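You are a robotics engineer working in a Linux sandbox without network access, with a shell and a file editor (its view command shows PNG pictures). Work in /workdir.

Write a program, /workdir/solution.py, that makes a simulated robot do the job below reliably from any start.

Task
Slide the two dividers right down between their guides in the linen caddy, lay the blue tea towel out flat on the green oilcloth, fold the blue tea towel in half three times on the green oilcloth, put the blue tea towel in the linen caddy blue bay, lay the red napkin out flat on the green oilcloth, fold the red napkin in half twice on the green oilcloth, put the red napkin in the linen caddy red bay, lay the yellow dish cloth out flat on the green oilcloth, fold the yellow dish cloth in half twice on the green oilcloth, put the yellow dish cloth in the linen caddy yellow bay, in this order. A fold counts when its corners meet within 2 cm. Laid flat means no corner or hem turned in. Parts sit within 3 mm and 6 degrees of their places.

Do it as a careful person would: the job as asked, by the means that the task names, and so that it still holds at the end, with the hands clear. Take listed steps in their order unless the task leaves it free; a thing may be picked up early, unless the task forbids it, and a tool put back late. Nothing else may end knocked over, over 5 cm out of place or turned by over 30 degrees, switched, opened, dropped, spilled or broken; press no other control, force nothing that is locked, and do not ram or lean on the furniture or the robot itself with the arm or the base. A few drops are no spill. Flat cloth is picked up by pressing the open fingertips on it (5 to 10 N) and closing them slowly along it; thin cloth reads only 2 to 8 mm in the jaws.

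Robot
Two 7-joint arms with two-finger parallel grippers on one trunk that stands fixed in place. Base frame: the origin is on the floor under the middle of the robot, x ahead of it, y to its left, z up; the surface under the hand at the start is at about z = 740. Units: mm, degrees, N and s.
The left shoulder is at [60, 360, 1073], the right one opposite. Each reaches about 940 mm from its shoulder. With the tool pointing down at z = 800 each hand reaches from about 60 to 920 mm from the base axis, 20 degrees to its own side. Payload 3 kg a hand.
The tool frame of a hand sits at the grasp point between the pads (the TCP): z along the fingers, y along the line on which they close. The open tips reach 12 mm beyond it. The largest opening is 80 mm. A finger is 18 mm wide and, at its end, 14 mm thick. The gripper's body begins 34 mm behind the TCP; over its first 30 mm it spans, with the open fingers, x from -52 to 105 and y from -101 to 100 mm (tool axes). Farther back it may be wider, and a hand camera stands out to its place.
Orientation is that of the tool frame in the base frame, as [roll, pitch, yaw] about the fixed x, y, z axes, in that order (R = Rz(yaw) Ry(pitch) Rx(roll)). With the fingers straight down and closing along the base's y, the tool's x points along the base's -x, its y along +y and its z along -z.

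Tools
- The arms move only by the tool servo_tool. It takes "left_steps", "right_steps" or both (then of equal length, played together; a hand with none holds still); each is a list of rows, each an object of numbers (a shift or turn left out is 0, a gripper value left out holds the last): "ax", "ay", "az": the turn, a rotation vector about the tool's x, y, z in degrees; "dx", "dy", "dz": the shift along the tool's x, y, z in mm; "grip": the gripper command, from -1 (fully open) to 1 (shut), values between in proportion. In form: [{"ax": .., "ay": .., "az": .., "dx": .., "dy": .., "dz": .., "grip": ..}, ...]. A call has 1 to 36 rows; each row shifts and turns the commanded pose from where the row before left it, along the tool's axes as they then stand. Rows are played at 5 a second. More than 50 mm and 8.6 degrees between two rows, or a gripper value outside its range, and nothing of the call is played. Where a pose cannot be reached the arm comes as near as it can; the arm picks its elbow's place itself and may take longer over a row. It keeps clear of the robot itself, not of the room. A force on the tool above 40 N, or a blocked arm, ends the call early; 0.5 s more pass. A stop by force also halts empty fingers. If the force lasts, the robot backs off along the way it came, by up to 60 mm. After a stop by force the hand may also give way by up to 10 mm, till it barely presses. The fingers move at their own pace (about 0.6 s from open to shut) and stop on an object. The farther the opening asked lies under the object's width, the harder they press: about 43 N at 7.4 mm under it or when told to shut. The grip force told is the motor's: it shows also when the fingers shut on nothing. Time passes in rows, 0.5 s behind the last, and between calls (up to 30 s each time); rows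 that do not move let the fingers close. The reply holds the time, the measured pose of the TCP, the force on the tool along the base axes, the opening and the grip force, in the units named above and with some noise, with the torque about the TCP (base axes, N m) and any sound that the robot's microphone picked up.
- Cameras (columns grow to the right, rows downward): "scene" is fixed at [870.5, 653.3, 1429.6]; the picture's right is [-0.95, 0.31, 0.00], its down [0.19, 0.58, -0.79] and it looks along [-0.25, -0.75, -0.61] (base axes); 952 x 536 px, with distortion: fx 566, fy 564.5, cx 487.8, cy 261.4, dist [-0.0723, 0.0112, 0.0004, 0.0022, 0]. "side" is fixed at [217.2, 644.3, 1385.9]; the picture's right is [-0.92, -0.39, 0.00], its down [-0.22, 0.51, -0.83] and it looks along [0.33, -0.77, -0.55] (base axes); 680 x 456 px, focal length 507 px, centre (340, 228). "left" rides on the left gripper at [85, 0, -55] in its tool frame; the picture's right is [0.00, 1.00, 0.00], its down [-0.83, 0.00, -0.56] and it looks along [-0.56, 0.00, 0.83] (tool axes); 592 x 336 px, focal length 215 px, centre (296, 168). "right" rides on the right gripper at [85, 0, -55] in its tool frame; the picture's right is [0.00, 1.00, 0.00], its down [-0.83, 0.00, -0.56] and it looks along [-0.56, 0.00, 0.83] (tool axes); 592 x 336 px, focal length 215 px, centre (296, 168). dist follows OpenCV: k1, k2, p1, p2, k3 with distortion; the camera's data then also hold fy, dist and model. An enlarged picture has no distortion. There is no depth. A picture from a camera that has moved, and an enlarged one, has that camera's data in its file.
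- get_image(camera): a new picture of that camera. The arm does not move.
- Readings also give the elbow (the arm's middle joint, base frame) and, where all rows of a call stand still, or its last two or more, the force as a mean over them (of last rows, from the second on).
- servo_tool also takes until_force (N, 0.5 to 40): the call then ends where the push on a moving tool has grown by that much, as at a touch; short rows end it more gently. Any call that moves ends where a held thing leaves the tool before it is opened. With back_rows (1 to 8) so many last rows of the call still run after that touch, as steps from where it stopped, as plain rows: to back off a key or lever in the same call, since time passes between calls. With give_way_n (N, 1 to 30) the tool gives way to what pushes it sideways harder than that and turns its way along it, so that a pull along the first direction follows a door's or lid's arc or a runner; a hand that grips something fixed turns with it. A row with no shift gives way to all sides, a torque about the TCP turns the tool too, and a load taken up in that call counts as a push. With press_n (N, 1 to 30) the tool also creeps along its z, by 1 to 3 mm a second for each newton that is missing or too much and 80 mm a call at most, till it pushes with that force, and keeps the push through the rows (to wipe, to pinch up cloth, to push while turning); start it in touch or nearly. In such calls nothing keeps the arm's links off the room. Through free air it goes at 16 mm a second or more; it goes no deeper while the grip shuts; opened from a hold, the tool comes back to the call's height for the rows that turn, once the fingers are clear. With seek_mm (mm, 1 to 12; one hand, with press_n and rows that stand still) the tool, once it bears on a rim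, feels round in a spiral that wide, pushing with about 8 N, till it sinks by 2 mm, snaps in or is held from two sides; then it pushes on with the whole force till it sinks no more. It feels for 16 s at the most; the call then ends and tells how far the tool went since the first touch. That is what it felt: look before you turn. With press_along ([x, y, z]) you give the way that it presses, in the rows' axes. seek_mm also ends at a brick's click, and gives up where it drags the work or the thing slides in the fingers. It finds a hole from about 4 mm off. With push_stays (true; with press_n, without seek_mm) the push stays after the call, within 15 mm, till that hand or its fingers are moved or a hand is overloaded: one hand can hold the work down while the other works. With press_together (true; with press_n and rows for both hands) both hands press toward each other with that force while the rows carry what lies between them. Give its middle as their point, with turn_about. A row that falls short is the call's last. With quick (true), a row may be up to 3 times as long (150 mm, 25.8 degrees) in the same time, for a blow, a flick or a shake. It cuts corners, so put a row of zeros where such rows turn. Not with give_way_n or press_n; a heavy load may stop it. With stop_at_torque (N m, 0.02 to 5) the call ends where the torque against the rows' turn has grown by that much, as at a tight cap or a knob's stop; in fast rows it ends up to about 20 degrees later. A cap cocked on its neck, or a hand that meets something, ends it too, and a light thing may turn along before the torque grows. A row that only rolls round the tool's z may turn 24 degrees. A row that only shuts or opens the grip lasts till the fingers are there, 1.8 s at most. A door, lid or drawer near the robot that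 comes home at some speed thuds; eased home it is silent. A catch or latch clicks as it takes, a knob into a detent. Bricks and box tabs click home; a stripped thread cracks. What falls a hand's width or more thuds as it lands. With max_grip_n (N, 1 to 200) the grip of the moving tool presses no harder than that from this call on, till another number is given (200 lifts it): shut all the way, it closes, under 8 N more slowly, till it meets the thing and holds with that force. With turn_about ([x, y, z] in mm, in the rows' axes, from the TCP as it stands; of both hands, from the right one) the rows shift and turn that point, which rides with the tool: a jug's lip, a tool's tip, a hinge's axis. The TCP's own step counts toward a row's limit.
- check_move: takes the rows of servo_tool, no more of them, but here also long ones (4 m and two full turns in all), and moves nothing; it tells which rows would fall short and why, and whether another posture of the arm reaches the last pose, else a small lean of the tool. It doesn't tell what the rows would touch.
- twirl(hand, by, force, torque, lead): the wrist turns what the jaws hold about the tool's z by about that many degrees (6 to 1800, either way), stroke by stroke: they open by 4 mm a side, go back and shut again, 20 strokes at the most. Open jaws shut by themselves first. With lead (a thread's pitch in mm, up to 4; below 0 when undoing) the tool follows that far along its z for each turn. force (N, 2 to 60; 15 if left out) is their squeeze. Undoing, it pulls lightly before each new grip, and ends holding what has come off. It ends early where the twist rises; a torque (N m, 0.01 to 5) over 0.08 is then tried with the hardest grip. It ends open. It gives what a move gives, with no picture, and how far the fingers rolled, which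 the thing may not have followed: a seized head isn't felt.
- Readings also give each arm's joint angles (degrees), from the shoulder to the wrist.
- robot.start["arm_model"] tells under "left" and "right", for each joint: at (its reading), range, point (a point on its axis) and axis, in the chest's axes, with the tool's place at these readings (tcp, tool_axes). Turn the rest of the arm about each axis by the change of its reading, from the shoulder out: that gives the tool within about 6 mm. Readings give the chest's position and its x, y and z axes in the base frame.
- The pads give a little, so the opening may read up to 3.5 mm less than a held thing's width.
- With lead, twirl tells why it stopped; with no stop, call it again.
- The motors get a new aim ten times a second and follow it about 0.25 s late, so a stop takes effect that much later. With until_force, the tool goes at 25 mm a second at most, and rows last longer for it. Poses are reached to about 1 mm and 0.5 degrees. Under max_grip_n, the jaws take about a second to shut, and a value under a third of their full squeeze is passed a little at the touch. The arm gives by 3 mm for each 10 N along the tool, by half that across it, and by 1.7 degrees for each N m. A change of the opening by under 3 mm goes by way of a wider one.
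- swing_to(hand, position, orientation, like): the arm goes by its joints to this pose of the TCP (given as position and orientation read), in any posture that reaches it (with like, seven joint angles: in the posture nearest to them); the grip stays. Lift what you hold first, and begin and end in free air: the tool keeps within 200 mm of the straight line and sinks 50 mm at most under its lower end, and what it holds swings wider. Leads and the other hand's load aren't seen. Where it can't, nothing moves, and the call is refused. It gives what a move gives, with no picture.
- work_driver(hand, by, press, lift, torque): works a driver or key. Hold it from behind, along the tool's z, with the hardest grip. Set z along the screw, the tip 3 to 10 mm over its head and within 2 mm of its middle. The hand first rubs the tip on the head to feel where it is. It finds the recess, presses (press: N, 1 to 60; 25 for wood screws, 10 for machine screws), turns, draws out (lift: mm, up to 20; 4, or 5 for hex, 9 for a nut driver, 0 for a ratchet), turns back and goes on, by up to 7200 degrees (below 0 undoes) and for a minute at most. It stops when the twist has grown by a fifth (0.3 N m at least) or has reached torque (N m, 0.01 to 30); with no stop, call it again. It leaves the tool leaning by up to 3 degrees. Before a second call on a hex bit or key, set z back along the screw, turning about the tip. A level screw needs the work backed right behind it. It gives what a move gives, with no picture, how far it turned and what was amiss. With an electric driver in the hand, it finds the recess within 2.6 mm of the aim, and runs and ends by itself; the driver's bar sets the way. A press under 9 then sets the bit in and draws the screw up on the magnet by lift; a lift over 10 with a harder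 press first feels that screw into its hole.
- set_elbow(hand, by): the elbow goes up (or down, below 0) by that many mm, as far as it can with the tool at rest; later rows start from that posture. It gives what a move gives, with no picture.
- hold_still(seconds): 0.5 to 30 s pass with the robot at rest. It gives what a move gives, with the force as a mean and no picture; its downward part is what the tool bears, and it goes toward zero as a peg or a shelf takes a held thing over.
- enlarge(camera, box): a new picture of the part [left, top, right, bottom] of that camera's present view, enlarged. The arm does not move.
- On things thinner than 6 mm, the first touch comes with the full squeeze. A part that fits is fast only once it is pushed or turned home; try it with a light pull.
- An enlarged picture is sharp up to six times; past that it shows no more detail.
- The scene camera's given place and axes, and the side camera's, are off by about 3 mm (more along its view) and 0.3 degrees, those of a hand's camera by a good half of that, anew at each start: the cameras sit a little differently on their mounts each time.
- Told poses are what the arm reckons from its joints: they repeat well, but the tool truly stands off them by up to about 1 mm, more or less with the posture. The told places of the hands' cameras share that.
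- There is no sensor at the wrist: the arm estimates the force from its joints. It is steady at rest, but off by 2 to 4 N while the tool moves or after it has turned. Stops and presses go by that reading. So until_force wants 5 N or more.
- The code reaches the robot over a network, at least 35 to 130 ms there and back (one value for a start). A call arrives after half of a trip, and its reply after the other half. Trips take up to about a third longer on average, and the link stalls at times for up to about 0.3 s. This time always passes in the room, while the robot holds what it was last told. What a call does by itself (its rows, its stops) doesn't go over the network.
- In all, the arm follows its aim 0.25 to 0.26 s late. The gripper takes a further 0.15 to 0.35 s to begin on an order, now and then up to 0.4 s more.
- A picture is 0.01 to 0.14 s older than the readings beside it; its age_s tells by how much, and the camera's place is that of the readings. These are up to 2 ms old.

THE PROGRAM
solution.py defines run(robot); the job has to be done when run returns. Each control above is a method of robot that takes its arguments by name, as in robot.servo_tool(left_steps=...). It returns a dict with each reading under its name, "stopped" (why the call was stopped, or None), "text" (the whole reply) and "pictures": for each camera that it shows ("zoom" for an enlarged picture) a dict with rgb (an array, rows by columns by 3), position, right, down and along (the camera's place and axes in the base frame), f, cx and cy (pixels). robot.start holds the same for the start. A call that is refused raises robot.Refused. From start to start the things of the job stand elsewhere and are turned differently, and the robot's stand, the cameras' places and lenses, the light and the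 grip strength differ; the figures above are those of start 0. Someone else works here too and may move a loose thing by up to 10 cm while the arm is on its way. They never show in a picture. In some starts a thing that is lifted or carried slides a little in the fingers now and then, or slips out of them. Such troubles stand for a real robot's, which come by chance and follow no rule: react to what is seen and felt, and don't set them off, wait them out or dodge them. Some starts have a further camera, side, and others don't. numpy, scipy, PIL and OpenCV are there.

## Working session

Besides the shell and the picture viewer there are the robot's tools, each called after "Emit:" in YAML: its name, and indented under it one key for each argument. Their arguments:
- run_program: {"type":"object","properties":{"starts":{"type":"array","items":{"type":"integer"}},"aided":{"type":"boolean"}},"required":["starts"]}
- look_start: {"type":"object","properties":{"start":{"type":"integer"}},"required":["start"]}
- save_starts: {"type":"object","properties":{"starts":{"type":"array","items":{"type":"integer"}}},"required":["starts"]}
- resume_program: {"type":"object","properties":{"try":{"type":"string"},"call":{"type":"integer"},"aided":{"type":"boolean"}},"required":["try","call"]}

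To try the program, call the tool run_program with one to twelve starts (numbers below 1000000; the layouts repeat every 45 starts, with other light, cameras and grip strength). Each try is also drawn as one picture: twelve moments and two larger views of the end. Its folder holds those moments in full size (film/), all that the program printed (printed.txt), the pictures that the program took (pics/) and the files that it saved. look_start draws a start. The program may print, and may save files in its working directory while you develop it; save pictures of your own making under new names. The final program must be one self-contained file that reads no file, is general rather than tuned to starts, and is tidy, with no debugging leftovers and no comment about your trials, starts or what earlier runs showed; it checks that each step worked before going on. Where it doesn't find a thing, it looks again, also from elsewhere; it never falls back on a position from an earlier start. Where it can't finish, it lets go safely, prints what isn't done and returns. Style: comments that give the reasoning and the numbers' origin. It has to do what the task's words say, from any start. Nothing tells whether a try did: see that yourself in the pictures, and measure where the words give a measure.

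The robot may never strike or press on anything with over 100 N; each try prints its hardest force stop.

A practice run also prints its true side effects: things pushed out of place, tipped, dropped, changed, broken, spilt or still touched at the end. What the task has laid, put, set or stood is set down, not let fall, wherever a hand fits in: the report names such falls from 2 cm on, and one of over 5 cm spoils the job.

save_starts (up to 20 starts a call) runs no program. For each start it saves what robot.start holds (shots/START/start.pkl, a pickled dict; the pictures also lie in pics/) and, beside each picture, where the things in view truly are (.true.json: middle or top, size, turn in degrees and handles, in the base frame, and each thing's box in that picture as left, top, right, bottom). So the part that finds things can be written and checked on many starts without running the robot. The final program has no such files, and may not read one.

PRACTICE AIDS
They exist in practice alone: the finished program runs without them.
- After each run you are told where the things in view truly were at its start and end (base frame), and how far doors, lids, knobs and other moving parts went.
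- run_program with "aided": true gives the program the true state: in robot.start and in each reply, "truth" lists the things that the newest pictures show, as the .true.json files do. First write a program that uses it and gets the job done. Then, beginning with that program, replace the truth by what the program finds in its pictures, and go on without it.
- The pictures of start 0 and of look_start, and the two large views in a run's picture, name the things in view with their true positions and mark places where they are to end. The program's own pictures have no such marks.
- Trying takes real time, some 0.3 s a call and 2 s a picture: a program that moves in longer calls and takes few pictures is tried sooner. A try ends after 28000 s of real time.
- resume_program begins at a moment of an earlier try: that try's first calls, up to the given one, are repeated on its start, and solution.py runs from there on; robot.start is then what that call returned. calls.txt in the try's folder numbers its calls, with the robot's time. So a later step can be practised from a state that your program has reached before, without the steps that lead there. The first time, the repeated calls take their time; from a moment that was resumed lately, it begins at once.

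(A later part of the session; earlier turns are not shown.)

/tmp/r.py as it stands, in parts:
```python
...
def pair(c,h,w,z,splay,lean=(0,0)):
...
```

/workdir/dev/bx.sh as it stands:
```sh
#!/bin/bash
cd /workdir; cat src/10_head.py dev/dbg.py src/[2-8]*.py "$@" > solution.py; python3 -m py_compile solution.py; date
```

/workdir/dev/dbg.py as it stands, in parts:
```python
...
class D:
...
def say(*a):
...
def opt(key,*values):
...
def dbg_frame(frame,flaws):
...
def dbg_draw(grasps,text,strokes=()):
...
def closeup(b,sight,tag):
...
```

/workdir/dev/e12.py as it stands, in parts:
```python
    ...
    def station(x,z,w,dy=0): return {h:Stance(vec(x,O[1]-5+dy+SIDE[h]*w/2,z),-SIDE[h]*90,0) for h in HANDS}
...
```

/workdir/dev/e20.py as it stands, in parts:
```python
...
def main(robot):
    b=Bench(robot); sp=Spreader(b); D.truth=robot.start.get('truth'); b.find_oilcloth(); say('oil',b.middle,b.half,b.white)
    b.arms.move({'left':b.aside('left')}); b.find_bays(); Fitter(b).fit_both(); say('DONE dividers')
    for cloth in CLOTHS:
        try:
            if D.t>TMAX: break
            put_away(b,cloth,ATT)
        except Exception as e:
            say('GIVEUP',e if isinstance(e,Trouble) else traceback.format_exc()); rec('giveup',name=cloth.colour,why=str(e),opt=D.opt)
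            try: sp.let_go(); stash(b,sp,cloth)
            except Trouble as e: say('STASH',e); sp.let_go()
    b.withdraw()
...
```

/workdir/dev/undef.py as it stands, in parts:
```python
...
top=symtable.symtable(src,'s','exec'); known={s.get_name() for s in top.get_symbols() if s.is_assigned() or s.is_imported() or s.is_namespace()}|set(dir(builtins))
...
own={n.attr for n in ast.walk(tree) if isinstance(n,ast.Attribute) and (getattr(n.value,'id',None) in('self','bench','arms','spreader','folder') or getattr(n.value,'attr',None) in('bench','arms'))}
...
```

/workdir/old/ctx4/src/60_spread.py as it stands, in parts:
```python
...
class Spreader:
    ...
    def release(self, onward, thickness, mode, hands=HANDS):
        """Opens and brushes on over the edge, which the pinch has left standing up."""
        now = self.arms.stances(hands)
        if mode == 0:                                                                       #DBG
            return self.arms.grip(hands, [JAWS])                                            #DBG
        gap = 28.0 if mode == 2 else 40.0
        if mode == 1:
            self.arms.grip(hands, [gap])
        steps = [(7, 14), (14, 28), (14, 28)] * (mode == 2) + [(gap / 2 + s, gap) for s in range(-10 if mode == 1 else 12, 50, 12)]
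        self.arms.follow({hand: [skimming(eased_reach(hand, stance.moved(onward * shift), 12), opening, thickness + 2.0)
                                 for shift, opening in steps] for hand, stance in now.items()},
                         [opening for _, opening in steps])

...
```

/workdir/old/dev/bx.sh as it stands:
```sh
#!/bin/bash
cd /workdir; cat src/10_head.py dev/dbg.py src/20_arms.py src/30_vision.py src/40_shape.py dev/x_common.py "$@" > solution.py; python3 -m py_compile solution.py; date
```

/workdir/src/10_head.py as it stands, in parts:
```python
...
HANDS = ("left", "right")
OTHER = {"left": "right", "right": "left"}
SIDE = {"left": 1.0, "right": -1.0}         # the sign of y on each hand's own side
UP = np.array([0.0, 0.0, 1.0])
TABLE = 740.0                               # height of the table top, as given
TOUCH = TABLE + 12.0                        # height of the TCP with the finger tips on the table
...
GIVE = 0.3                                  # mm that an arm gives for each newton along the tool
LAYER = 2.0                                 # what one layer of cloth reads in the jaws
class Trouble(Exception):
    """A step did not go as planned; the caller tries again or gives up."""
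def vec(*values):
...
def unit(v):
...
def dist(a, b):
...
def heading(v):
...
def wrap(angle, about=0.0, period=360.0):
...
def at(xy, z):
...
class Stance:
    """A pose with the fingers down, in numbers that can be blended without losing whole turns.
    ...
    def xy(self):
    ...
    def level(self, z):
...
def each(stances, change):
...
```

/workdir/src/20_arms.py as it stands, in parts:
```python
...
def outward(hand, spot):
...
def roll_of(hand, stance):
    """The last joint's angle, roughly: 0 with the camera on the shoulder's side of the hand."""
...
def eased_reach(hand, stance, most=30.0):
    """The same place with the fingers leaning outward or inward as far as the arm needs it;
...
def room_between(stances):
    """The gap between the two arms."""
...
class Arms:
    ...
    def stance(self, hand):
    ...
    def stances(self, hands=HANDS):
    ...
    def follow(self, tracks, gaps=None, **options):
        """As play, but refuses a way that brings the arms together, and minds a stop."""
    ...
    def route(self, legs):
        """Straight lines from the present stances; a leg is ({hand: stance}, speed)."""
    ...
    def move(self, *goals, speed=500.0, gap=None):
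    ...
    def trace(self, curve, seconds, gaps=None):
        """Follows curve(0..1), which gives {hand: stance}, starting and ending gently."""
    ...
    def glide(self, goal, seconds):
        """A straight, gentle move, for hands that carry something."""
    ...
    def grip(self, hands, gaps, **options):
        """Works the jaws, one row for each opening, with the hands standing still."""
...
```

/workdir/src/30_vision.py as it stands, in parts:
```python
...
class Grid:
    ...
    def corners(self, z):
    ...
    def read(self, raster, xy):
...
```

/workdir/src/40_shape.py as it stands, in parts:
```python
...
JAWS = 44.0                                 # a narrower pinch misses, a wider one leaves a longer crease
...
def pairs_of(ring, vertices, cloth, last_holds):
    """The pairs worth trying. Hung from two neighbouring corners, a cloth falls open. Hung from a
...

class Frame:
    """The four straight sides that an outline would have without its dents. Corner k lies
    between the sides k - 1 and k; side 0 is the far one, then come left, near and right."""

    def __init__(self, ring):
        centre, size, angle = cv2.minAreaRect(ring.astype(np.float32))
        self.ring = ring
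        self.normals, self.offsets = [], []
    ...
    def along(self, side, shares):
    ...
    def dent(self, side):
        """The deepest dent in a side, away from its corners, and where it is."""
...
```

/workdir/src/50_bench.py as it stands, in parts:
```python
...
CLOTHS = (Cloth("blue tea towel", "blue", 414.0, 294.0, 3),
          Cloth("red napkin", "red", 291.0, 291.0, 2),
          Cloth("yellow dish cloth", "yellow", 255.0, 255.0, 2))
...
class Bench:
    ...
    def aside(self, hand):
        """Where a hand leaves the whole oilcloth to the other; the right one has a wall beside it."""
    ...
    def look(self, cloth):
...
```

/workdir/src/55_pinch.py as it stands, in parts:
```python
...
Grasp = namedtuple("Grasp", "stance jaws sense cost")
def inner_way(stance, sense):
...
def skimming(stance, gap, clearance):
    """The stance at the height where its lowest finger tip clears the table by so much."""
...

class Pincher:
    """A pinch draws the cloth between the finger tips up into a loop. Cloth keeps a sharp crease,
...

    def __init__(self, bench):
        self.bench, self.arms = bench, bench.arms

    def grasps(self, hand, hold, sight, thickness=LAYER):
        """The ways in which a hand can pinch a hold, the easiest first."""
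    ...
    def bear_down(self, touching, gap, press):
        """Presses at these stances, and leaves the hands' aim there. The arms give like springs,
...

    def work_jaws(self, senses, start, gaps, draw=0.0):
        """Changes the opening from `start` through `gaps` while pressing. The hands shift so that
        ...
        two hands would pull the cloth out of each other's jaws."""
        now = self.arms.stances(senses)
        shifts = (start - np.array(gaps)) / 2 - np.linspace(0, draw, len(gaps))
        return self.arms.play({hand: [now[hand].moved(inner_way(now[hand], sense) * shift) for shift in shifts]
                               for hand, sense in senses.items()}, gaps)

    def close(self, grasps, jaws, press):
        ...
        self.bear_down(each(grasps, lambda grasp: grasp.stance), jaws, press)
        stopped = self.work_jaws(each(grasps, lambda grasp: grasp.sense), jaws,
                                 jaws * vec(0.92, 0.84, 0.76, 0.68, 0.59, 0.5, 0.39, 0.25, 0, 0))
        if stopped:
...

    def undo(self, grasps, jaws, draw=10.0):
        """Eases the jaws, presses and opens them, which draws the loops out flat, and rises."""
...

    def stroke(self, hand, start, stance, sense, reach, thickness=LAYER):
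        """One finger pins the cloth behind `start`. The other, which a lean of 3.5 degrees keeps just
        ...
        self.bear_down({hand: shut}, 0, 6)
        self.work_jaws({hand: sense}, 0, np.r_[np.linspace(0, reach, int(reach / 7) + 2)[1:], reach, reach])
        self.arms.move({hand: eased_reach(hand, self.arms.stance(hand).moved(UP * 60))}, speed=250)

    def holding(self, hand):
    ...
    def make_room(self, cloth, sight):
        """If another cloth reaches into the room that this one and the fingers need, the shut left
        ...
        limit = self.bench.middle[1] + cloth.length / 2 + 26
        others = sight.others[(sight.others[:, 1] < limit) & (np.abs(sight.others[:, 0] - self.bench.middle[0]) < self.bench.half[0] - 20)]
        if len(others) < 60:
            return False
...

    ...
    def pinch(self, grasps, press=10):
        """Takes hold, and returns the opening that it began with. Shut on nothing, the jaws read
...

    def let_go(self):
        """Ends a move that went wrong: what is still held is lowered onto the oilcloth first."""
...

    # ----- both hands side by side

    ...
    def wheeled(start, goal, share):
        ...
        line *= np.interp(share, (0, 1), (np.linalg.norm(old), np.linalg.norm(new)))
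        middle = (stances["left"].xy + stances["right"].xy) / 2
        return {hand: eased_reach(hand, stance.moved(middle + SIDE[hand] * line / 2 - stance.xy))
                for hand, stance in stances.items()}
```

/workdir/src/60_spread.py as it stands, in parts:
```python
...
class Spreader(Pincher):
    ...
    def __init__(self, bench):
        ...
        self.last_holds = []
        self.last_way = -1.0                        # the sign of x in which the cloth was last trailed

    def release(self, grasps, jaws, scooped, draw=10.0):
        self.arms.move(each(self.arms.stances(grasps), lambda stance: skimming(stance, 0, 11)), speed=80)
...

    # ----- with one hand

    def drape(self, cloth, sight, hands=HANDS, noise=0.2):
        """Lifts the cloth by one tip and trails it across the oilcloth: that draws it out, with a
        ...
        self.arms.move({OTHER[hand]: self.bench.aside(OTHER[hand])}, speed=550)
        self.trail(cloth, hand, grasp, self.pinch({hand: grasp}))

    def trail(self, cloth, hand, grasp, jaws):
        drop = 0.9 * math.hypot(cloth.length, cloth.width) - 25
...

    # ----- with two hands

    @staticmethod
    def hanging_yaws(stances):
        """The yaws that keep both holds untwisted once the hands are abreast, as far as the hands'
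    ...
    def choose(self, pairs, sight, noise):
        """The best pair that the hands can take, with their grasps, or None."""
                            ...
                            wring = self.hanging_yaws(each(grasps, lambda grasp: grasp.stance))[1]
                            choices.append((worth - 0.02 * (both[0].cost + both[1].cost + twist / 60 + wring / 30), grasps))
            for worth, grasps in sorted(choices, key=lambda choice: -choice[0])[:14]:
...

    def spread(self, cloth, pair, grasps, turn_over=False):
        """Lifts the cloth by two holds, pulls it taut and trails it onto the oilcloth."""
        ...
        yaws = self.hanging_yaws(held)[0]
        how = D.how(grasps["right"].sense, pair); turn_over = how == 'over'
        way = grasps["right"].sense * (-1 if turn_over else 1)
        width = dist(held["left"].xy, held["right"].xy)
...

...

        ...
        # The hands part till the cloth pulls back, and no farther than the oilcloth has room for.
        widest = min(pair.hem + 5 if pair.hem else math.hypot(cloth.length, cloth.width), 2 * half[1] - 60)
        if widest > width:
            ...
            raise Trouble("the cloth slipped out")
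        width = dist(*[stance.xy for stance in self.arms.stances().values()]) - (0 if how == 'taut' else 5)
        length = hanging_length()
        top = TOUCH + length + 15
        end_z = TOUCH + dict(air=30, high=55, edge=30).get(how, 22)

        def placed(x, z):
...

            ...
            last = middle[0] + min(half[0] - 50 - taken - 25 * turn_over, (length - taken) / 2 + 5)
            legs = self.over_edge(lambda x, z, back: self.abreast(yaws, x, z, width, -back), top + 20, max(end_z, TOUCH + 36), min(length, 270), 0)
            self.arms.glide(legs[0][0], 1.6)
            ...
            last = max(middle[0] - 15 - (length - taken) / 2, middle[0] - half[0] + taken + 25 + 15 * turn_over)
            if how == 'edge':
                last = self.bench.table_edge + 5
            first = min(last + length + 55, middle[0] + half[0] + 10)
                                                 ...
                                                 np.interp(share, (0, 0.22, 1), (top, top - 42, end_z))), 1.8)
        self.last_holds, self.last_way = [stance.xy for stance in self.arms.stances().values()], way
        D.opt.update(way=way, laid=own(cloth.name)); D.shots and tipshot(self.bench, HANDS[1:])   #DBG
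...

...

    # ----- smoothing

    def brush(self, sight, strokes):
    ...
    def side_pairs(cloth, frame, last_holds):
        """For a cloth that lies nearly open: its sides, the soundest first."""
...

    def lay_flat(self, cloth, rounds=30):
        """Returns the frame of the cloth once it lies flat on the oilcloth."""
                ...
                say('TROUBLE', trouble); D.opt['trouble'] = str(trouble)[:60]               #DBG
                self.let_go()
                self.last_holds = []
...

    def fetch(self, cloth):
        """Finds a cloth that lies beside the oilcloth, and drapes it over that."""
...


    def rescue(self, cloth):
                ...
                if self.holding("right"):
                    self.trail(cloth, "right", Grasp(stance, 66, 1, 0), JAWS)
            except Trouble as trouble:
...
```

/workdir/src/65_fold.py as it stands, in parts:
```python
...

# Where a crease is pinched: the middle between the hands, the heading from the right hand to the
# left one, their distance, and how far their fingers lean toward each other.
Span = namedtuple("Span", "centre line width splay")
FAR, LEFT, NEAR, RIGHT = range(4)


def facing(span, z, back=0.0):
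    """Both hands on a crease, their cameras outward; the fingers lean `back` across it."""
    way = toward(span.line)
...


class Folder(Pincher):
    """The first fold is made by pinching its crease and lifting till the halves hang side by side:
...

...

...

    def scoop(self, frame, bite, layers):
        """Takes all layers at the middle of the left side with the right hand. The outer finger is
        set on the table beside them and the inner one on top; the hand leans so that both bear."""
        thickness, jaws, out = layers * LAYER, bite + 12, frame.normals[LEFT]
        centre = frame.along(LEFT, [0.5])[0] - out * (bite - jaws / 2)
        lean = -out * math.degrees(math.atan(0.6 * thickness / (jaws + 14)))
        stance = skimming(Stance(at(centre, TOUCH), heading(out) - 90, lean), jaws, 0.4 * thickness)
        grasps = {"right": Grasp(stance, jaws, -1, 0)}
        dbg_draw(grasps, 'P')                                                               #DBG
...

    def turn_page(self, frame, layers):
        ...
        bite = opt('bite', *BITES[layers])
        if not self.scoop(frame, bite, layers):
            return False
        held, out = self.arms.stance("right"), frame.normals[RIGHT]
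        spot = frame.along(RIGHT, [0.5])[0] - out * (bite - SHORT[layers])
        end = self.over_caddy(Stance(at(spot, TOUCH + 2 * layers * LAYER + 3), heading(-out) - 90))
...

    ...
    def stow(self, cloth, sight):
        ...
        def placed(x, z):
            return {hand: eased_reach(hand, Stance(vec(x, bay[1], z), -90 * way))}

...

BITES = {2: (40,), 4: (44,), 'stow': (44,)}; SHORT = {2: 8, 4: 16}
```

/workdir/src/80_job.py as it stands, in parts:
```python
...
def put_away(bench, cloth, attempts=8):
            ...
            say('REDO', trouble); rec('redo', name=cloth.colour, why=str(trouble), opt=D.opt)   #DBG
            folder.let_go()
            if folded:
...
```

View /workdir/view/a.png

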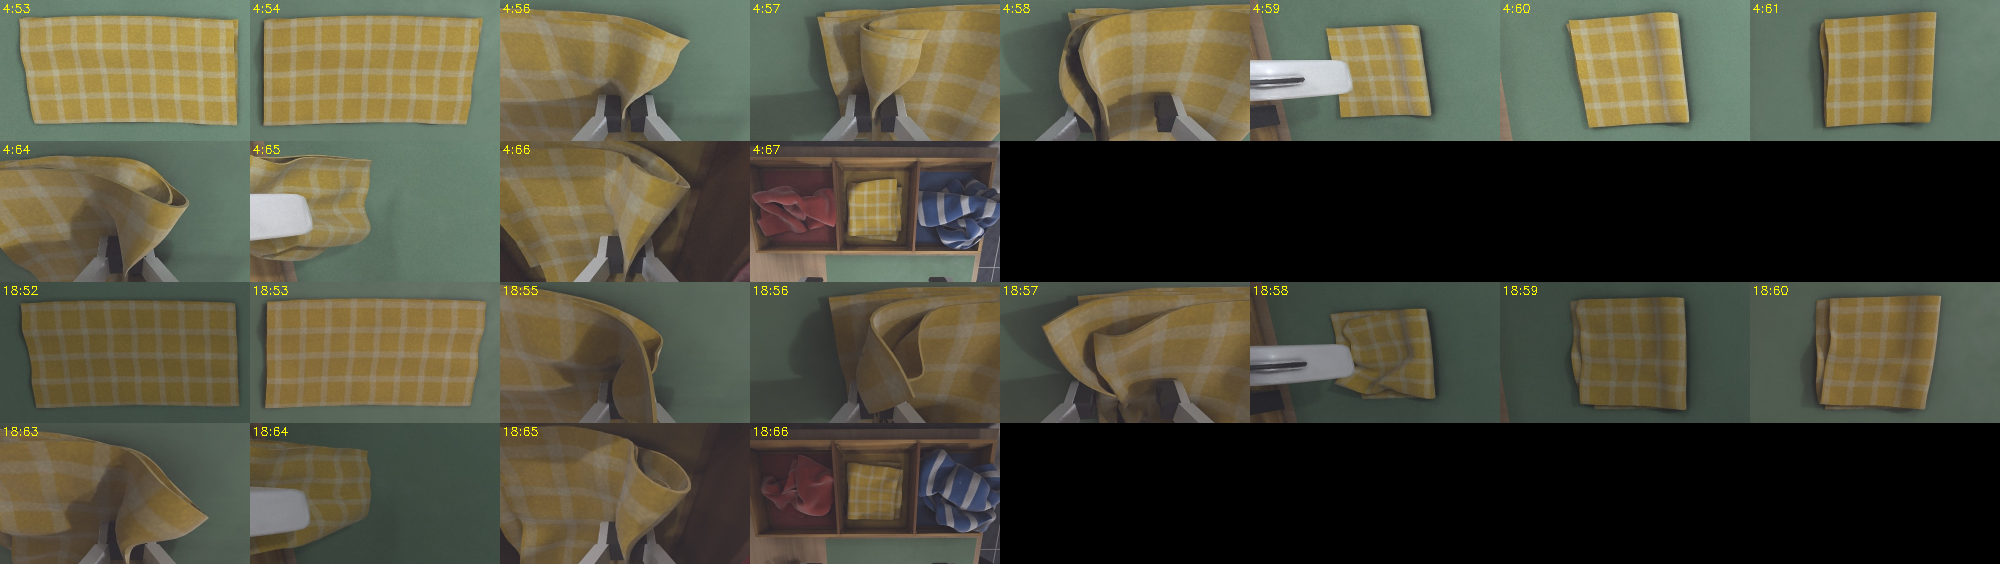

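```bash
cd /workdir && python3 - <<'E'
s=open('src/65_fold.py').read()
a=s.index("# Where a crease is pinched"); b=s.index("class Folder")
span=s[a:b]; s=s[:a].rstrip()+"\n\n"+s[b:]
span=span.replace("Where a crease is pinched: the middle between the hands,","Where both hands work on one line: the middle between them,").replace("Both hands on a crease","Both hands on a line").replace("FAR, LEFT, NEAR, RIGHT = range(4)\n","")
s=s.replace('''    def scoop(self, frame, bite, layers):''','''    def scoop(self, frame, bite, layers, side=LEFT, sense=-1):''')
s=s.replace("bite + 12, frame.normals[LEFT]\n        centre = frame.along(LEFT,","bite + 12, frame.normals[side]\n        centre = frame.along(side,")
s=s.replace("Stance(at(centre, TOUCH), heading(out) - 90, lean), jaws, 0.4 * thickness)\n        grasps = {\"right\": Grasp(stance, jaws, -1, 0)}","Stance(at(centre, TOUCH), wrap(heading(out) + 90 * sense), lean), jaws, 0.4 * thickness)\n        grasps = {\"right\": Grasp(stance, jaws, sense, 0)}")
s=s.replace("        if not self.scoop(frame, bite, layers):\n            return False\n        hanging","        side = opt('side', LEFT, LEFT, NEAR, RIGHT) if layers == 4 else LEFT\n        sense = 1 if side == RIGHT else -1\n        if not self.scoop(frame, bite, layers, side, sense):\n            return False\n        hanging")
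s=s.replace("Stance(vec(x, bay[1], z), -90 * way))","Stance(vec(x, bay[1], z), 90 * way * sense))")
s=s.replace("(bite - SHORT[layers])","(bite - opt('short', *SHORT[layers]))").replace("SHORT = {2: 8, 4: 16}","SHORT = {2: (-4, 2), 4: (8, 14)}")
s=s.replace('''        middle = (stances["left"].xy + stances["right"].xy) / 2
        wide = each(stances, lambda stance: stance.moved(unit(stance.xy - middle) * 40).level(self.bench.CRUISE + 40))
        start = self.arms.stances()
        self.arms.trace(lambda share: self.wheeled(start, wide, share), 1.6, jaws)
        self.arms.follow(self.arms.route([(each(stances, lambda stance: stance.moved(UP * rise)), speed)
                                          for rise, speed in ((26, 300), (4, 80))]), jaws)
''','''        self.swoop(stances, jaws)
''')
open('src/65_fold.py','w').write(s)

s=open('src/40_shape.py').read()
s=s.replace("class Frame:","FAR, LEFT, NEAR, RIGHT = range(4)\n\n\nclass Frame:")
open('src/40_shape.py','w').write(s)

p=open('src/55_pinch.py').read()
p=p.replace("class Pincher:",span+"class Pincher:")
s=open('src/60_spread.py').read()
a=s.index("    def trail("); b=s.index("    # ----- with two hands")
s=s[:a]+s[b:]
a=s.index("    def release("); b=s.index("    # ----- with one hand")
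s=s[:a]+s[b:]
s=s.replace("        self.trail(cloth, hand, grasp, self.pinch({hand: grasp}))\n","        self.trail(cloth, hand, self.pinch({hand: grasp}))\n        self.last_holds = []\n")
s=s.replace("        self.last_way = -1.0                        # the sign of x in which the cloth was last trailed\n","")
s=s.replace('self.trail(cloth, "right", Grasp(stance, 66, 1, 0), JAWS)','self.trail(cloth, "right", JAWS)').replace("self.let_go()","self.let_go(cloth)")
p=p.replace("        self.bench, self.arms = bench, bench.arms\n","        self.bench, self.arms = bench, bench.arms\n        self.senses = {\"left\": 1, \"right\": -1}      # of each hand's last grasp\n")
p=p.replace('''        stopped = self.work_jaws(each(grasps, lambda grasp: grasp.sense), jaws,
                                 jaws * vec(''','''        self.senses.update(each(grasps, lambda grasp: grasp.sense))
        stopped = self.work_jaws(grasps, jaws, jaws * vec(''')
p=p.replace('''    def work_jaws(self, senses, start, gaps, draw=0.0):''','''    def work_jaws(self, hands, start, gaps, draw=0.0):''')
p=p.replace('''        now = self.arms.stances(senses)
''','''        now = self.arms.stances(hands)
''').replace('''inner_way(now[hand], sense) * shift) for shift in shifts]
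                               for hand, sense in senses.items()}, gaps)''','''inner_way(now[hand], self.senses[hand]) * shift) for shift in shifts]
                               for hand in hands}, gaps)''')
a=p.index("    def undo("); b=p.index("    def stroke(")
p=p[:a]+'''    def undo(self, hands, jaws):
        """Eases the jaws, presses and opens them, which draws the loops out flat, and rises."""
        self.arms.move(each(self.arms.stances(hands), lambda stance: skimming(stance, 0, 11)), speed=80)
        self.bear_down(each(self.arms.stances(hands), lambda stance: skimming(stance, 8, LAYER)), 8, 9)
        self.work_jaws(hands, 8, np.interp(range(8), (-1, 5), (8, jaws)), 10)
        self.arms.move(each(self.arms.stances(hands), lambda stance: stance.moved(UP * 25)), speed=120, gap=jaws)

'''+p[b:]
p=p.replace("        self.work_jaws({hand: sense}, 0, np.r_","        self.senses[hand] = sense\n        self.work_jaws([hand], 0, np.r_")
a=p.index("    def let_go("); b=p.index("    # ----- both hands side by side")
p=p[:a]+'''    def trail(self, cloth, hand, jaws):
        """Lifts the cloth by the one hand that holds it and trails it across the oilcloth."""
        drop = 0.9 * math.hypot(cloth.length, cloth.width) - 25
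        start = self.bench.middle + (90, SIDE[hand] * 175)
        end = self.bench.middle + (-70, -SIDE[hand] * 105)
        yaw = wrap(heading(start - end) - 90 * self.senses[hand], heading(outward(hand, end)) - SIDE[hand] * 35)
        yaw = heading(outward(hand, end)) + SIDE[hand] * np.clip(roll_of(hand, Stance(at(end, TOUCH), yaw)), -150, 75)
        self.arms.glide({hand: eased_reach(hand, self.arms.stance(hand).level(TABLE + 0.9 * drop), 20)}, 1.4)
        for spot, seconds in ((at(start, TABLE + drop), 1.6), (at(end, TOUCH + 25), 2.2)):
            self.arms.glide({hand: eased_reach(hand, Stance(spot, yaw), 20)}, seconds)
        self.undo([hand], jaws)

    def let_go(self, cloth):
        """Ends a move that went wrong: what a hand still holds aloft is laid on the oilcloth first."""
        for hand in 2 * HANDS:
            if self.holding(hand) and self.arms.stance(hand).spot[2] > TOUCH + 20:
                try:
                    other = OTHER[hand]
                    self.arms.grip([other], [JAWS])
                    clear = self.arms.stance(other).moved(vec(0, SIDE[other] * 30, 50))
                    self.arms.move({other: eased_reach(other, clear)}, {other: self.bench.aside(other)})
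                    self.trail(cloth, hand, JAWS)
                except Trouble as trouble:
                    say('LETGO', trouble)                                                   #DBG
                    continue
        self.arms.grip(HANDS, [JAWS])

'''+p[b:]
p=p.replace('''    @staticmethod
    def wheeled(''','''    def swoop(self, stances, jaws):
        """Brings both hands from their lookouts to just over these stances on one line."""
        middle = (stances["left"].xy + stances["right"].xy) / 2
        wide = each(stances, lambda stance: stance.moved(unit(stance.xy - middle) * 40).level(self.bench.CRUISE + 40))
        start = self.arms.stances()
        self.arms.trace(lambda share: self.wheeled(start, wide, share), 1.6, jaws)
        self.arms.follow(self.arms.route([(each(stances, lambda stance: stance.moved(UP * rise)), speed)
                                          for rise, speed in ((26, 300), (4, 80))]), jaws)

    @staticmethod
    def wheeled(''')
open('src/55_pinch.py','w').write(p)

s=s.replace('''        how = D.how(grasps["right"].sense, pair); turn_over = how == 'over'
''','')
s=s.replace("def spread(self, cloth, pair, grasps, turn_over=False):","def spread(self, cloth, pair, grasps, turn_over, open_wide):")
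s=s.replace("widest = min(pair.hem + 5 if","widest = min(pair.hem - 20 if")
s=s.replace(" - (0 if how == 'taut' else 5)"," - 4")
s=s.replace("        end_z = TOUCH + dict(air=30, high=55, edge=30).get(how, 22)\n","        over_edge = way < 0 and open_wide and pair.hem and not turn_over\n        end_z = TOUCH + (30 if over_edge else 22)\n")
s=s.replace("max(end_z, TOUCH + 36)","TOUCH + 36").replace("if how == 'edge':\n                last","if over_edge:\n                last")
a=s.index("        self.last_holds, self.last_way ="); b=s.index("    # ----- smoothing")
s=s[:a]+'''        self.last_holds = [stance.xy for stance in self.arms.stances().values()]
        D.opt.update(way=way, edge=bool(over_edge), laid=own(cloth.name))                   #DBG
        if over_edge or turn_over:
            self.work_jaws(HANDS, 3, [30, 55, 55])
        else:
            self.undo(HANDS, jaws)

    # ----- sliding, which leaves no crease

    def drag(self, hands, span, shift, turn=0.0):
        """Presses shut fingers on the cloth with about 5 N, and shifts and turns it with them."""
        def touching(share, splay):
            moved = span._replace(centre=span.centre + shift * share, line=span.line + turn * share, splay=splay)
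            return {hand: skimming(eased_reach(hand, facing(moved, TOUCH)[hand], 14), 0, LAYER) for hand in hands}

        splay = 0
        if len(hands) == 2:
            splay = next((splay for splay in range(0, 16, 3)
                          if min(room_between(touching(share, splay)) for share in (0, 0.5, 1)) > 10), 15)
            self.swoop(touching(0, splay), 0)
        else:
            self.arms.move({OTHER[hands[0]]: self.bench.aside(OTHER[hands[0]])},
                           *[each(touching(0, 0), lambda stance: stance.moved(UP * rise)) for rise in (100, 25, 8)], speed=300, gap=0)
        shares = np.linspace(0, 1, 3 + int(max(np.linalg.norm(shift) / 24, abs(turn) / 8)))
        stations = [each(touching(share, splay), lambda stance: stance.moved(-UP * GIVE * 5)) for share in np.r_[0, shares]]
        self.arms.follow({hand: [station[hand] for station in stations] for hand in hands})
        self.last_holds = [xy + shift for xy in self.last_holds if abs(turn) < 45]

    def draw_in(self, sight):
        """Slides a cloth that hangs over the table's edge back onto the oilcloth, by its far end."""
        inner = sight.grid.xy[ndimage.distance_transform_edt(sight.mask) > min(24, sight.area / 1000)]
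        inner = inner[np.abs(inner[:, 1] - self.bench.middle[1]) < 135]
        if not len(inner):
            return False
        left, right = (inner[(inner @ (1, SIDE[hand] * 0.8)).argmax()] for hand in HANDS)
        both = left[1] - right[1] > max(150, 1.5 * abs(left[0] - right[0]))
        far = inner[inner[:, 0].argmax()]
        span = Span((left + right) / 2, heading(left - right), dist(left, right), 0) if both else Span(far, 90, 0, 0)
        shift = vec(min(125, self.bench.middle[0] + self.bench.half[0] - 45 - sight.ring[:, 0].max()),
                    np.clip(self.bench.middle[1] - 5 - (sight.ring[:, 1].min() + sight.ring[:, 1].max()) / 2, -30, 30))
        if shift[0] < 30:
            return False
        dbg_draw(facing(span, TOUCH), 'in')                                                 #DBG
        self.drag(HANDS if both else ["left" if far[1] > 0 else "right"], span, shift)
        return True

    def wipe(self, frame, short):
        """Pushes the near hem over the table's edge. What was tucked under falls open there, and
        is stroked flat when the cloth is drawn back in."""
        out, inset = frame.normals[NEAR], 105.0
        span = Span(frame.along(NEAR, [0.5])[0] - out * inset, wrap(heading(out) - 90, 90), min(frame.lengths[NEAR] - 50, 250), 0)
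        goal = vec(self.bench.table_edge + inset - 60 + np.clip(short, 0, 36) / 2, self.bench.middle[1] - 5)
        dbg_draw(facing(span, TOUCH), 'wipe')                                               #DBG
        self.drag(HANDS, span, goal - span.centre, 90 - span.line)

    def rotate(self, frame, sense):
        """Turns a square cloth by a quarter, anticlockwise if `sense` is 1, from one diagonal to the other."""
        left, right = frame.corners[[1, 3] if sense > 0 else [2, 0]]
        span = Span(frame.centre, heading(left - right), 0.72 * dist(left, right), 0)
        dbg_draw(facing(span, TOUCH), 'rot')                                                #DBG
        self.drag(HANDS, span, self.bench.middle - (50, 10) - frame.centre, 90 + sense * 45 - span.line)

'''+s[b:]
a=s.index("    def lay_flat("); b=s.index("    def fetch(")
s=s[:a]+'''    def mend(self, cloth, sight, frame, flaws, tried):
        """One step toward opening what is turned in, without a new pinch. Returns its name, or None."""
        missing = frame.missing(frame.corners) > 8
        wanted = (cloth.length, cloth.width)
        short = [wanted[side % 2] - frame.lengths[side] for side in range(4)]
        held = [unit(np.mean(self.last_holds, axis=0) - frame.centre) @ normal > 0.5 if self.last_holds else False
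                for normal in frame.normals]
        turned_in = [missing[side] or missing[(side + 1) % 4] or frame.dent(side)[0] > 10
                     or max(short[side - 1], short[side - 3]) > 15 and not held[side - 2] for side in range(4)]
        if turned_in[NEAR] and tried[-1:] != ["wipe"] and tried.count("wipe") < 3:
            self.wipe(frame, max(short[LEFT], short[RIGHT]))
            return "wipe"
        if "brush" not in tried and (cloth.length > cloth.width or opt('brush', 0, 1)):
            dbg_draw({}, 'brush', flaws)                                                    #DBG
            self.brush(sight, [flaw[1:] for flaw in flaws])
            return "brush"
        if cloth.length == cloth.width and tried.count("rotate") < 3 and (turned_in[FAR] or not turned_in[NEAR]):
            self.rotate(frame, -1 if turned_in[RIGHT] and not turned_in[LEFT] else 1)
            return "rotate"
        return None

    def lay_flat(self, cloth, rounds=30):
        """Returns the sight of the cloth once it lies flat on the oilcloth."""
        tried, relaid, best_share, stuck, shoves = [], 0, 0.0, 0, 0
        self.last_holds = []
        for _ in range(rounds):
            try:
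                sight = self.bench.look(cloth)
                if sight is None or (np.abs(sight.ring - self.bench.middle) > self.bench.half).any(-1).mean() > 0.5:
                    self.fetch(cloth)
                    continue
                if (sight.ring[:, 0] < self.bench.table_edge + 5).sum() > 30 and self.draw_in(sight):
                    continue
                if shoves < 5 and self.make_room(cloth, sight):
                    shoves += 1
                    continue
                share = sight.area / (cloth.length * cloth.width)
                stuck = 0 if share > min(best_share + 0.05, 0.75) else stuck + 1
                best_share = max(share, best_share)
                pairs = pairs_of(sight.ring, sight.vertices, cloth, self.last_holds)
                turn_over = False
                if share > 0.75:
                    frame = Frame(sight.ring)
                    flaws = self.flaws(cloth, frame)
                    lengthwise = cloth.length == cloth.width or frame.lengths[0] > frame.lengths[1]
                    worst = max([0.0] + [flaw[0] for flaw in flaws])
                    dbg_frame(frame, flaws)                                                 #DBG
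                    if worst < (12 if tried else 1) and lengthwise and frame.skew < 26 and share > 0.94:
                        dbg_draw({}, 'FLAT'); closeup(self.bench, sight, 'c')               #DBG
                        return sight
                    if flaws and worst < 45 and lengthwise and share > 0.82:
                        step = self.mend(cloth, sight, frame, flaws, tried)
                        if step:
                            tried.append(step)
                            continue
                    # What neither brushing nor trailing opens is tucked under; it has to come on top.
                    relaid += bool(tried)
                    turn_over = relaid == 3
                    relaid %= 3
                    pairs = self.side_pairs(cloth, frame, self.last_holds) + [pair._replace(worth=pair.worth - 0.3) for pair in pairs]
                tried = []
                choice = self.choose(pairs, sight, 0.02 + 0.03 * stuck) if stuck < 4 and share > 0.28 or stuck == 1 else None
                if choice:
                    dbg_draw(choice[1], f"{'F' if turn_over else 'A' if choice[0].hem else 'D'}{choice[0].worth:.2f}")   #DBG
                    self.spread(cloth, *choice, turn_over, share > 0.58)
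                else:
                    self.drape(cloth, sight, noise=0.2 + 0.2 * stuck)
                    best_share = 0.0
            except Trouble as trouble:
                say('TROUBLE', trouble); D.opt['trouble'] = str(trouble)[:60]               #DBG
                self.let_go(cloth)
                self.last_holds = []
        raise Trouble(f"the {cloth.name} could not be laid flat")

'''+s[b:]
s=s.replace('''choices.append((worth - 0.02 * (both[0].cost + both[1].cost + twist / 60 + wring / 30), grasps))''','''cost = both[0].cost + both[1].cost + twist / 60 + wring / 30 + 4 * bool(pair.hem and both[1].sense > 0)
                            choices.append((worth - 0.02 * cost, grasps))''')
open('src/60_spread.py','w').write(s)
s=open('src/80_job.py').read(); s=s.replace("folder.let_go()","folder.let_go(cloth)"); open('src/80_job.py','w').write(s)
s=open('dev/e20.py').read(); s=s.replace("sp.let_go()","sp.let_go(cloth)"); open('dev/e20.py','w').write(s)
E
grep -n "release\|D.shots\|let_go" src/*.py | cut -c1-120
cat > /tmp/b.py <<'E'
def body(b,a,sp,fo):
    c=CLOTHS[1]; sp.lay_flat(c,9)
O=(521,-40)
E
dev/bx.sh dev/e18.py /tmp/b.py; python3 dev/undef.py | grep -v "unused local"
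```

```text
src/55_pinch.py:170:    def let_go(self, cloth):
src/60_spread.py:328:                self.let_go(cloth)
src/60_spread.py:373:                self.let_go(cloth)
src/80_job.py:24:            folder.let_go(cloth)
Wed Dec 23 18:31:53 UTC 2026
undefined ROUNDS in put_away
unused methods ['find_oilcloth', 'fit_both']
unused globals ['Fitter', 'one', 'put_away', 'run']
unknown attrs []
```

Emit:
resume_program:
  try: "020_start29"
  call: 89
  aided: true

```text
start 29: the program ran to its end; ended at 187 s after 35 calls; force stops 0; side effects: none; picture: runs/054_start29/film.png
truly, at the start (base frame, mm): divider middle [785.0, -145.0, 769.0], turned 72.0 degrees; divider middle [832.0, -160.0, 769.0], turned 72.0 degrees; blue tea towel middle [555.0, -50.0, 762.0], its own corners [[526.0, -179.0, 745.0], [508.0, -65.0, 741.0], [589.0, 26.0, 741.0], [626.0, -114.0, 752.0]], 26% lying open; green oilcloth top [521.0, -40.0, 740.0], turned 90.0 degrees; linen caddy blue bay top [426.0, -395.0, 746.0], turned 90.0 degrees; red napkin middle [455.0, 229.0, 756.0], its own corners [[463.0, 180.0, 741.0], [545.0, 257.0, 764.0], [454.0, 358.0, 741.0], [348.0, 197.0, 741.0]], 32% lying open; linen caddy red bay top [764.0, -395.0, 746.0], turned 90.0 degrees; yellow dish cloth middle [705.0, 264.0, 754.0], its own corners [[818.0, 303.0, 746.0], [759.0, 303.0, 741.0], [567.0, 241.0, 741.0], [720.0, 150.0, 742.0]], 41% lying open; linen caddy yellow bay top [586.0, -395.0, 746.0], turned 90.0 degrees; linen caddy middle [604.0, -395.0, 762.0], turned -90.0 degrees; green baguette pizza middle [516.0, 511.0, 761.0], turned 88.0 degrees; divider stand middle [809.0, -153.0, 750.0], turned 72.0 degrees; serving board middle [516.0, 545.0,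 746.0], turned 90.0 degrees; red baguette pizza middle [516.0, 579.0, 761.0], turned 93.0 degrees
truly, at the end (base frame, mm): divider middle [785.0, -145.0, 769.0], turned 72.0 degrees; divider middle [832.0, -160.0, 769.0], turned 72.0 degrees; blue tea towel middle [425.0, -405.0, 786.0], its own corners [[379.0, -416.0, 766.0], [361.0, -432.0, 747.0], [423.0, -393.0, 747.0], [490.0, -432.0, 747.0]], 13% lying open; green oilcloth top [521.0, -40.0, 740.0], turned 90.0 degrees; linen caddy blue bay top [426.0, -395.0, 746.0], turned 90.0 degrees; red napkin middle [504.0, -9.0, 741.0], its own corners [[352.0, -150.0, 741.0], [619.0, -134.0, 741.0], [650.0, 136.0, 741.0], [381.0, 113.0, 765.0]], 98% lying open; linen caddy red bay top [764.0, -395.0, 746.0], turned 90.0 degrees; yellow dish cloth middle [705.0, 264.0, 754.0], its own corners [[818.0, 303.0, 746.0], [759.0, 303.0, 741.0], [567.0, 241.0, 741.0], [720.0, 150.0, 742.0]], 41% lying open; linen caddy yellow bay top [586.0, -395.0, 746.0], turned 90.0 degrees; linen caddy middle [604.0, -395.0, 762.0], turned -90.0 degrees; divider stand middle [809.0, -153.0, 750.0], turned 72.0 degrees
```

```bash
cd /workdir; cut -c1-150 runs/054_*/log.txt | grep -v "bear\|elbow" | head -30; python3 dev/looks.py 054 220 'look' 29
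```

```text
[2 t=0 r=2] look 1 0.99 own [[352,-150,741],[619,-134,741],[650,136,741],[381,113,765]] open 0.98 top 765.0
[2 t=0 r=2] TROUBLE the arms would meet
[6 t=164 r=5] look 2 0.99 own [[352,-150,741],[619,-134,741],[650,136,741],[381,113,765]] open 0.98 top 765.0
[6 t=164 r=5] TROUBLE the arms would meet
[10 t=167 r=8] look 3 0.99 own [[352,-150,741],[619,-134,741],[650,136,741],[381,113,765]] open 0.98 top 765.0
[10 t=167 r=8] TROUBLE the arms would meet
[14 t=170 r=11] look 4 0.98 own [[352,-150,741],[619,-134,741],[650,136,741],[381,113,765]] open 0.98 top 765.0
[14 t=170 r=11] TROUBLE the arms would meet
[18 t=173 r=14] look 5 0.98 own [[352,-150,741],[619,-134,741],[650,136,741],[381,113,765]] open 0.98 top 765.0
[18 t=173 r=14] TROUBLE the arms would meet
[22 t=176 r=17] look 6 0.98 own [[352,-150,741],[619,-134,741],[650,136,741],[381,113,765]] open 0.98 top 765.0
[22 t=176 r=17] TROUBLE the arms would meet
[26 t=179 r=19] look 7 0.98 own [[352,-150,741],[619,-134,741],[650,136,741],[381,113,765]] open 0.98 top 765.0
[26 t=179 r=19] TROUBLE the arms would meet
[30 t=182 r=22] look 8 0.98 own [[352,-150,741],[619,-134,741],[650,136,741],[381,113,765]] open 0.98 top 765.0
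[30 t=182 r=22] TROUBLE the arms would meet
[34 t=185 r=25] look 9 0.99 own [[352,-150,741],[619,-134,741],[650,136,741],[381,113,765]] open 0.98 top 765.0
[34 t=185 r=25] TROUBLE the arms would meet
[35 t=187 r=26] Traceback (most recent call last):
  File "solution.py", line 2222, in run
    try: main(robot)
         ~~~~^^^^^^^
  File "solution.py", line 2220, in main
    body(b,a,sp,fo)
    ~~~~^^^^^^^^^^^
  File "solution.py", line 2229, in body
    c=CLOTHS[1]; sp.lay_flat(c,9)
                 ~~~~~~~~~~~^^^^^
  File "solution.py", line 1968, in lay_flat
    raise Trouble(f"the {cloth.name} could not be laid flat")
```

View /workdir/view/a.png

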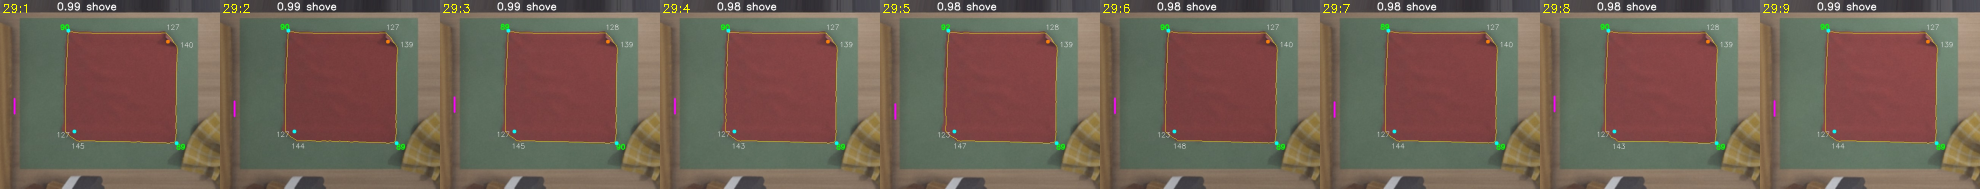

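```bash
cd /workdir && python3 - <<'E'
p=open('src/55_pinch.py').read()
old=p[p.index("        others = sight.others[("):p.index("        if len(others) < 60")]
p=p.replace(old,'''        x, y = (sight.others - self.bench.middle).T
        others = sight.others[(sight.others[:, 1] < limit) & (y > 0) & (np.abs(x) < self.bench.half[0] - 20)]
''')
open('src/55_pinch.py','w').write(p)
s=open('src/60_spread.py').read()
s=s.replace('''                if shoves < 5 and self.make_room(cloth, sight):
                    shoves += 1
                    continue
''','''                if shoves < 5:
                    shoves += 1
                    if self.make_room(cloth, sight):
                        continue
                    shoves -= 1
''')
open('src/60_spread.py','w').write(s)
E
dev/bx.sh dev/e18.py /tmp/b.py
```

```text
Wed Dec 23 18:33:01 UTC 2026
```

Emit:
resume_program:
  try: "020_start29"
  call: 89
  aided: true

```text
start 29: the program ran to its end; ended at 256 s after 59 calls; force stops 0; side effects: red napkin is still touched; picture: runs/055_start29/film.png
truly, at the start (base frame, mm): divider middle [785.0, -145.0, 769.0], turned 72.0 degrees; divider middle [832.0, -160.0, 769.0], turned 72.0 degrees; blue tea towel middle [555.0, -50.0, 762.0], its own corners [[526.0, -179.0, 745.0], [508.0, -65.0, 741.0], [589.0, 26.0, 741.0], [626.0, -114.0, 752.0]], 26% lying open; green oilcloth top [521.0, -40.0, 740.0], turned 90.0 degrees; linen caddy blue bay top [426.0, -395.0, 746.0], turned 90.0 degrees; red napkin middle [455.0, 229.0, 756.0], its own corners [[463.0, 180.0, 741.0], [545.0, 257.0, 764.0], [454.0, 358.0, 741.0], [348.0, 197.0, 741.0]], 32% lying open; linen caddy red bay top [764.0, -395.0, 746.0], turned 90.0 degrees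; yellow dish cloth middle [705.0, 264.0, 754.0], its own corners [[818.0, 303.0, 746.0], [759.0, 303.0, 741.0], [567.0, 241.0, 741.0], [720.0, 150.0, 742.0]], 41% lying open; linen caddy yellow bay top [586.0, -395.0, 746.0], turned 90.0 degrees; linen caddy middle [604.0, -395.0, 762.0], turned -90.0 degrees; green baguette pizza middle [516.0, 511.0, 761.0], turned 88.0 degrees; divider stand middle [809.0, -153.0, 750.0], turned 72.0 degrees; serving board middle [516.0, 545.0, 746.0], turned 90.0 degrees; red baguette pizza middle [516.0, 579.0, 761.0], turned 93.0 degrees
truly, at the end (base frame, mm): divider middle [785.0, -145.0, 769.0], turned 72.0 degrees; divider middle [832.0, -160.0, 769.0], turned 72.0 degrees; blue tea towel middle [425.0, -405.0, 786.0], its own corners [[379.0, -416.0, 766.0], [361.0, -432.0, 747.0], [423.0, -393.0, 747.0], [490.0, -432.0, 747.0]], 13% lying open; green oilcloth top [521.0, -40.0, 740.0], turned 90.0 degrees; linen caddy blue bay top [426.0, -395.0, 746.0], turned 90.0 degrees; red napkin middle [470.0, -48.0, 741.0], its own corners [[620.0, 98.0, 741.0], [351.0, 74.0, 741.0], [323.0, -192.0, 741.0], [603.0, -177.0, 768.0]], 97% lying open; linen caddy red bay top [764.0, -395.0, 746.0], turned 90.0 degrees; yellow dish cloth middle [705.0, 264.0, 754.0], its own corners [[818.0, 303.0, 746.0], [759.0, 303.0, 741.0], [567.0, 241.0, 741.0], [720.0, 150.0, 742.0]], 41% lying open; linen caddy yellow bay top [586.0, -395.0, 746.0], turned 90.0 degrees; divider stand middle [809.0, -153.0, 750.0], turned 72.0 degrees; linen caddy middle [604.0, -395.0, 762.0], turned -90.0 degrees
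```

```bash
cd /workdir; cut -c1-150 runs/055_*/log.txt | grep -v "bear\|elbow" | head -30; python3 dev/looks.py 055 220 'look' 29
```

```text
[2 t=0 r=3] look 1 0.99 own [[352,-150,741],[619,-134,741],[650,136,741],[381,113,765]] open 0.98 top 765.0
[8 t=170 r=18] look 2 0.79 own [[307,-185,681],[510,-170,741],[542,99,741],[274,78,705]] open 0.82 top 748.0
[14 t=179 r=31] look 3 0.99 own [[365,-184,741],[634,-167,741],[665,102,741],[395,78,764]] open 1.0 top 764.0
[21 t=192 r=48] look 4 0.98 own [[610,-199,741],[596,67,741],[325,99,741],[347,-167,764]] open 0.97 top 764.0
[27 t=201 r=65] look 5 0.78 own [[537,-193,741],[517,74,741],[307,98,683],[277,-169,701]] open 0.82 top 748.0
[33 t=211 r=79] look 6 0.99 own [[662,-193,741],[639,75,741],[368,101,741],[396,-168,765]] open 1.0 top 765.0
[44 t=229 r=106] look 7 0.98 own [[661,-193,741],[637,73,741],[370,101,741],[384,-180,766]] open 1.0 top 766.0
[50 t=238 r=119] look 8 0.79 own [[540,-194,741],[520,73,741],[310,98,684],[280,-178,692]] open 0.82 top 750.0
[56 t=248 r=132] look 9 1.00 own [[662,-194,741],[642,75,741],[371,104,741],[384,-176,767]] open 1.0 top 767.0
[59 t=256 r=143] Traceback (most recent call last):
  File "solution.py", line 2225, in run
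    try: main(robot)
         ~~~~^^^^^^^
  File "solution.py", line 2223, in main
    body(b,a,sp,fo)
    ~~~~^^^^^^^^^^^
  File "solution.py", line 2232, in body
    c=CLOTHS[1]; sp.lay_flat(c,9)
                 ~~~~~~~~~~~^^^^^
  File "solution.py", line 1971, in lay_flat
    raise Trouble(f"the {cloth.name} could not be laid flat")
<run_path>.Trouble: the red napkin could not be laid flat
```

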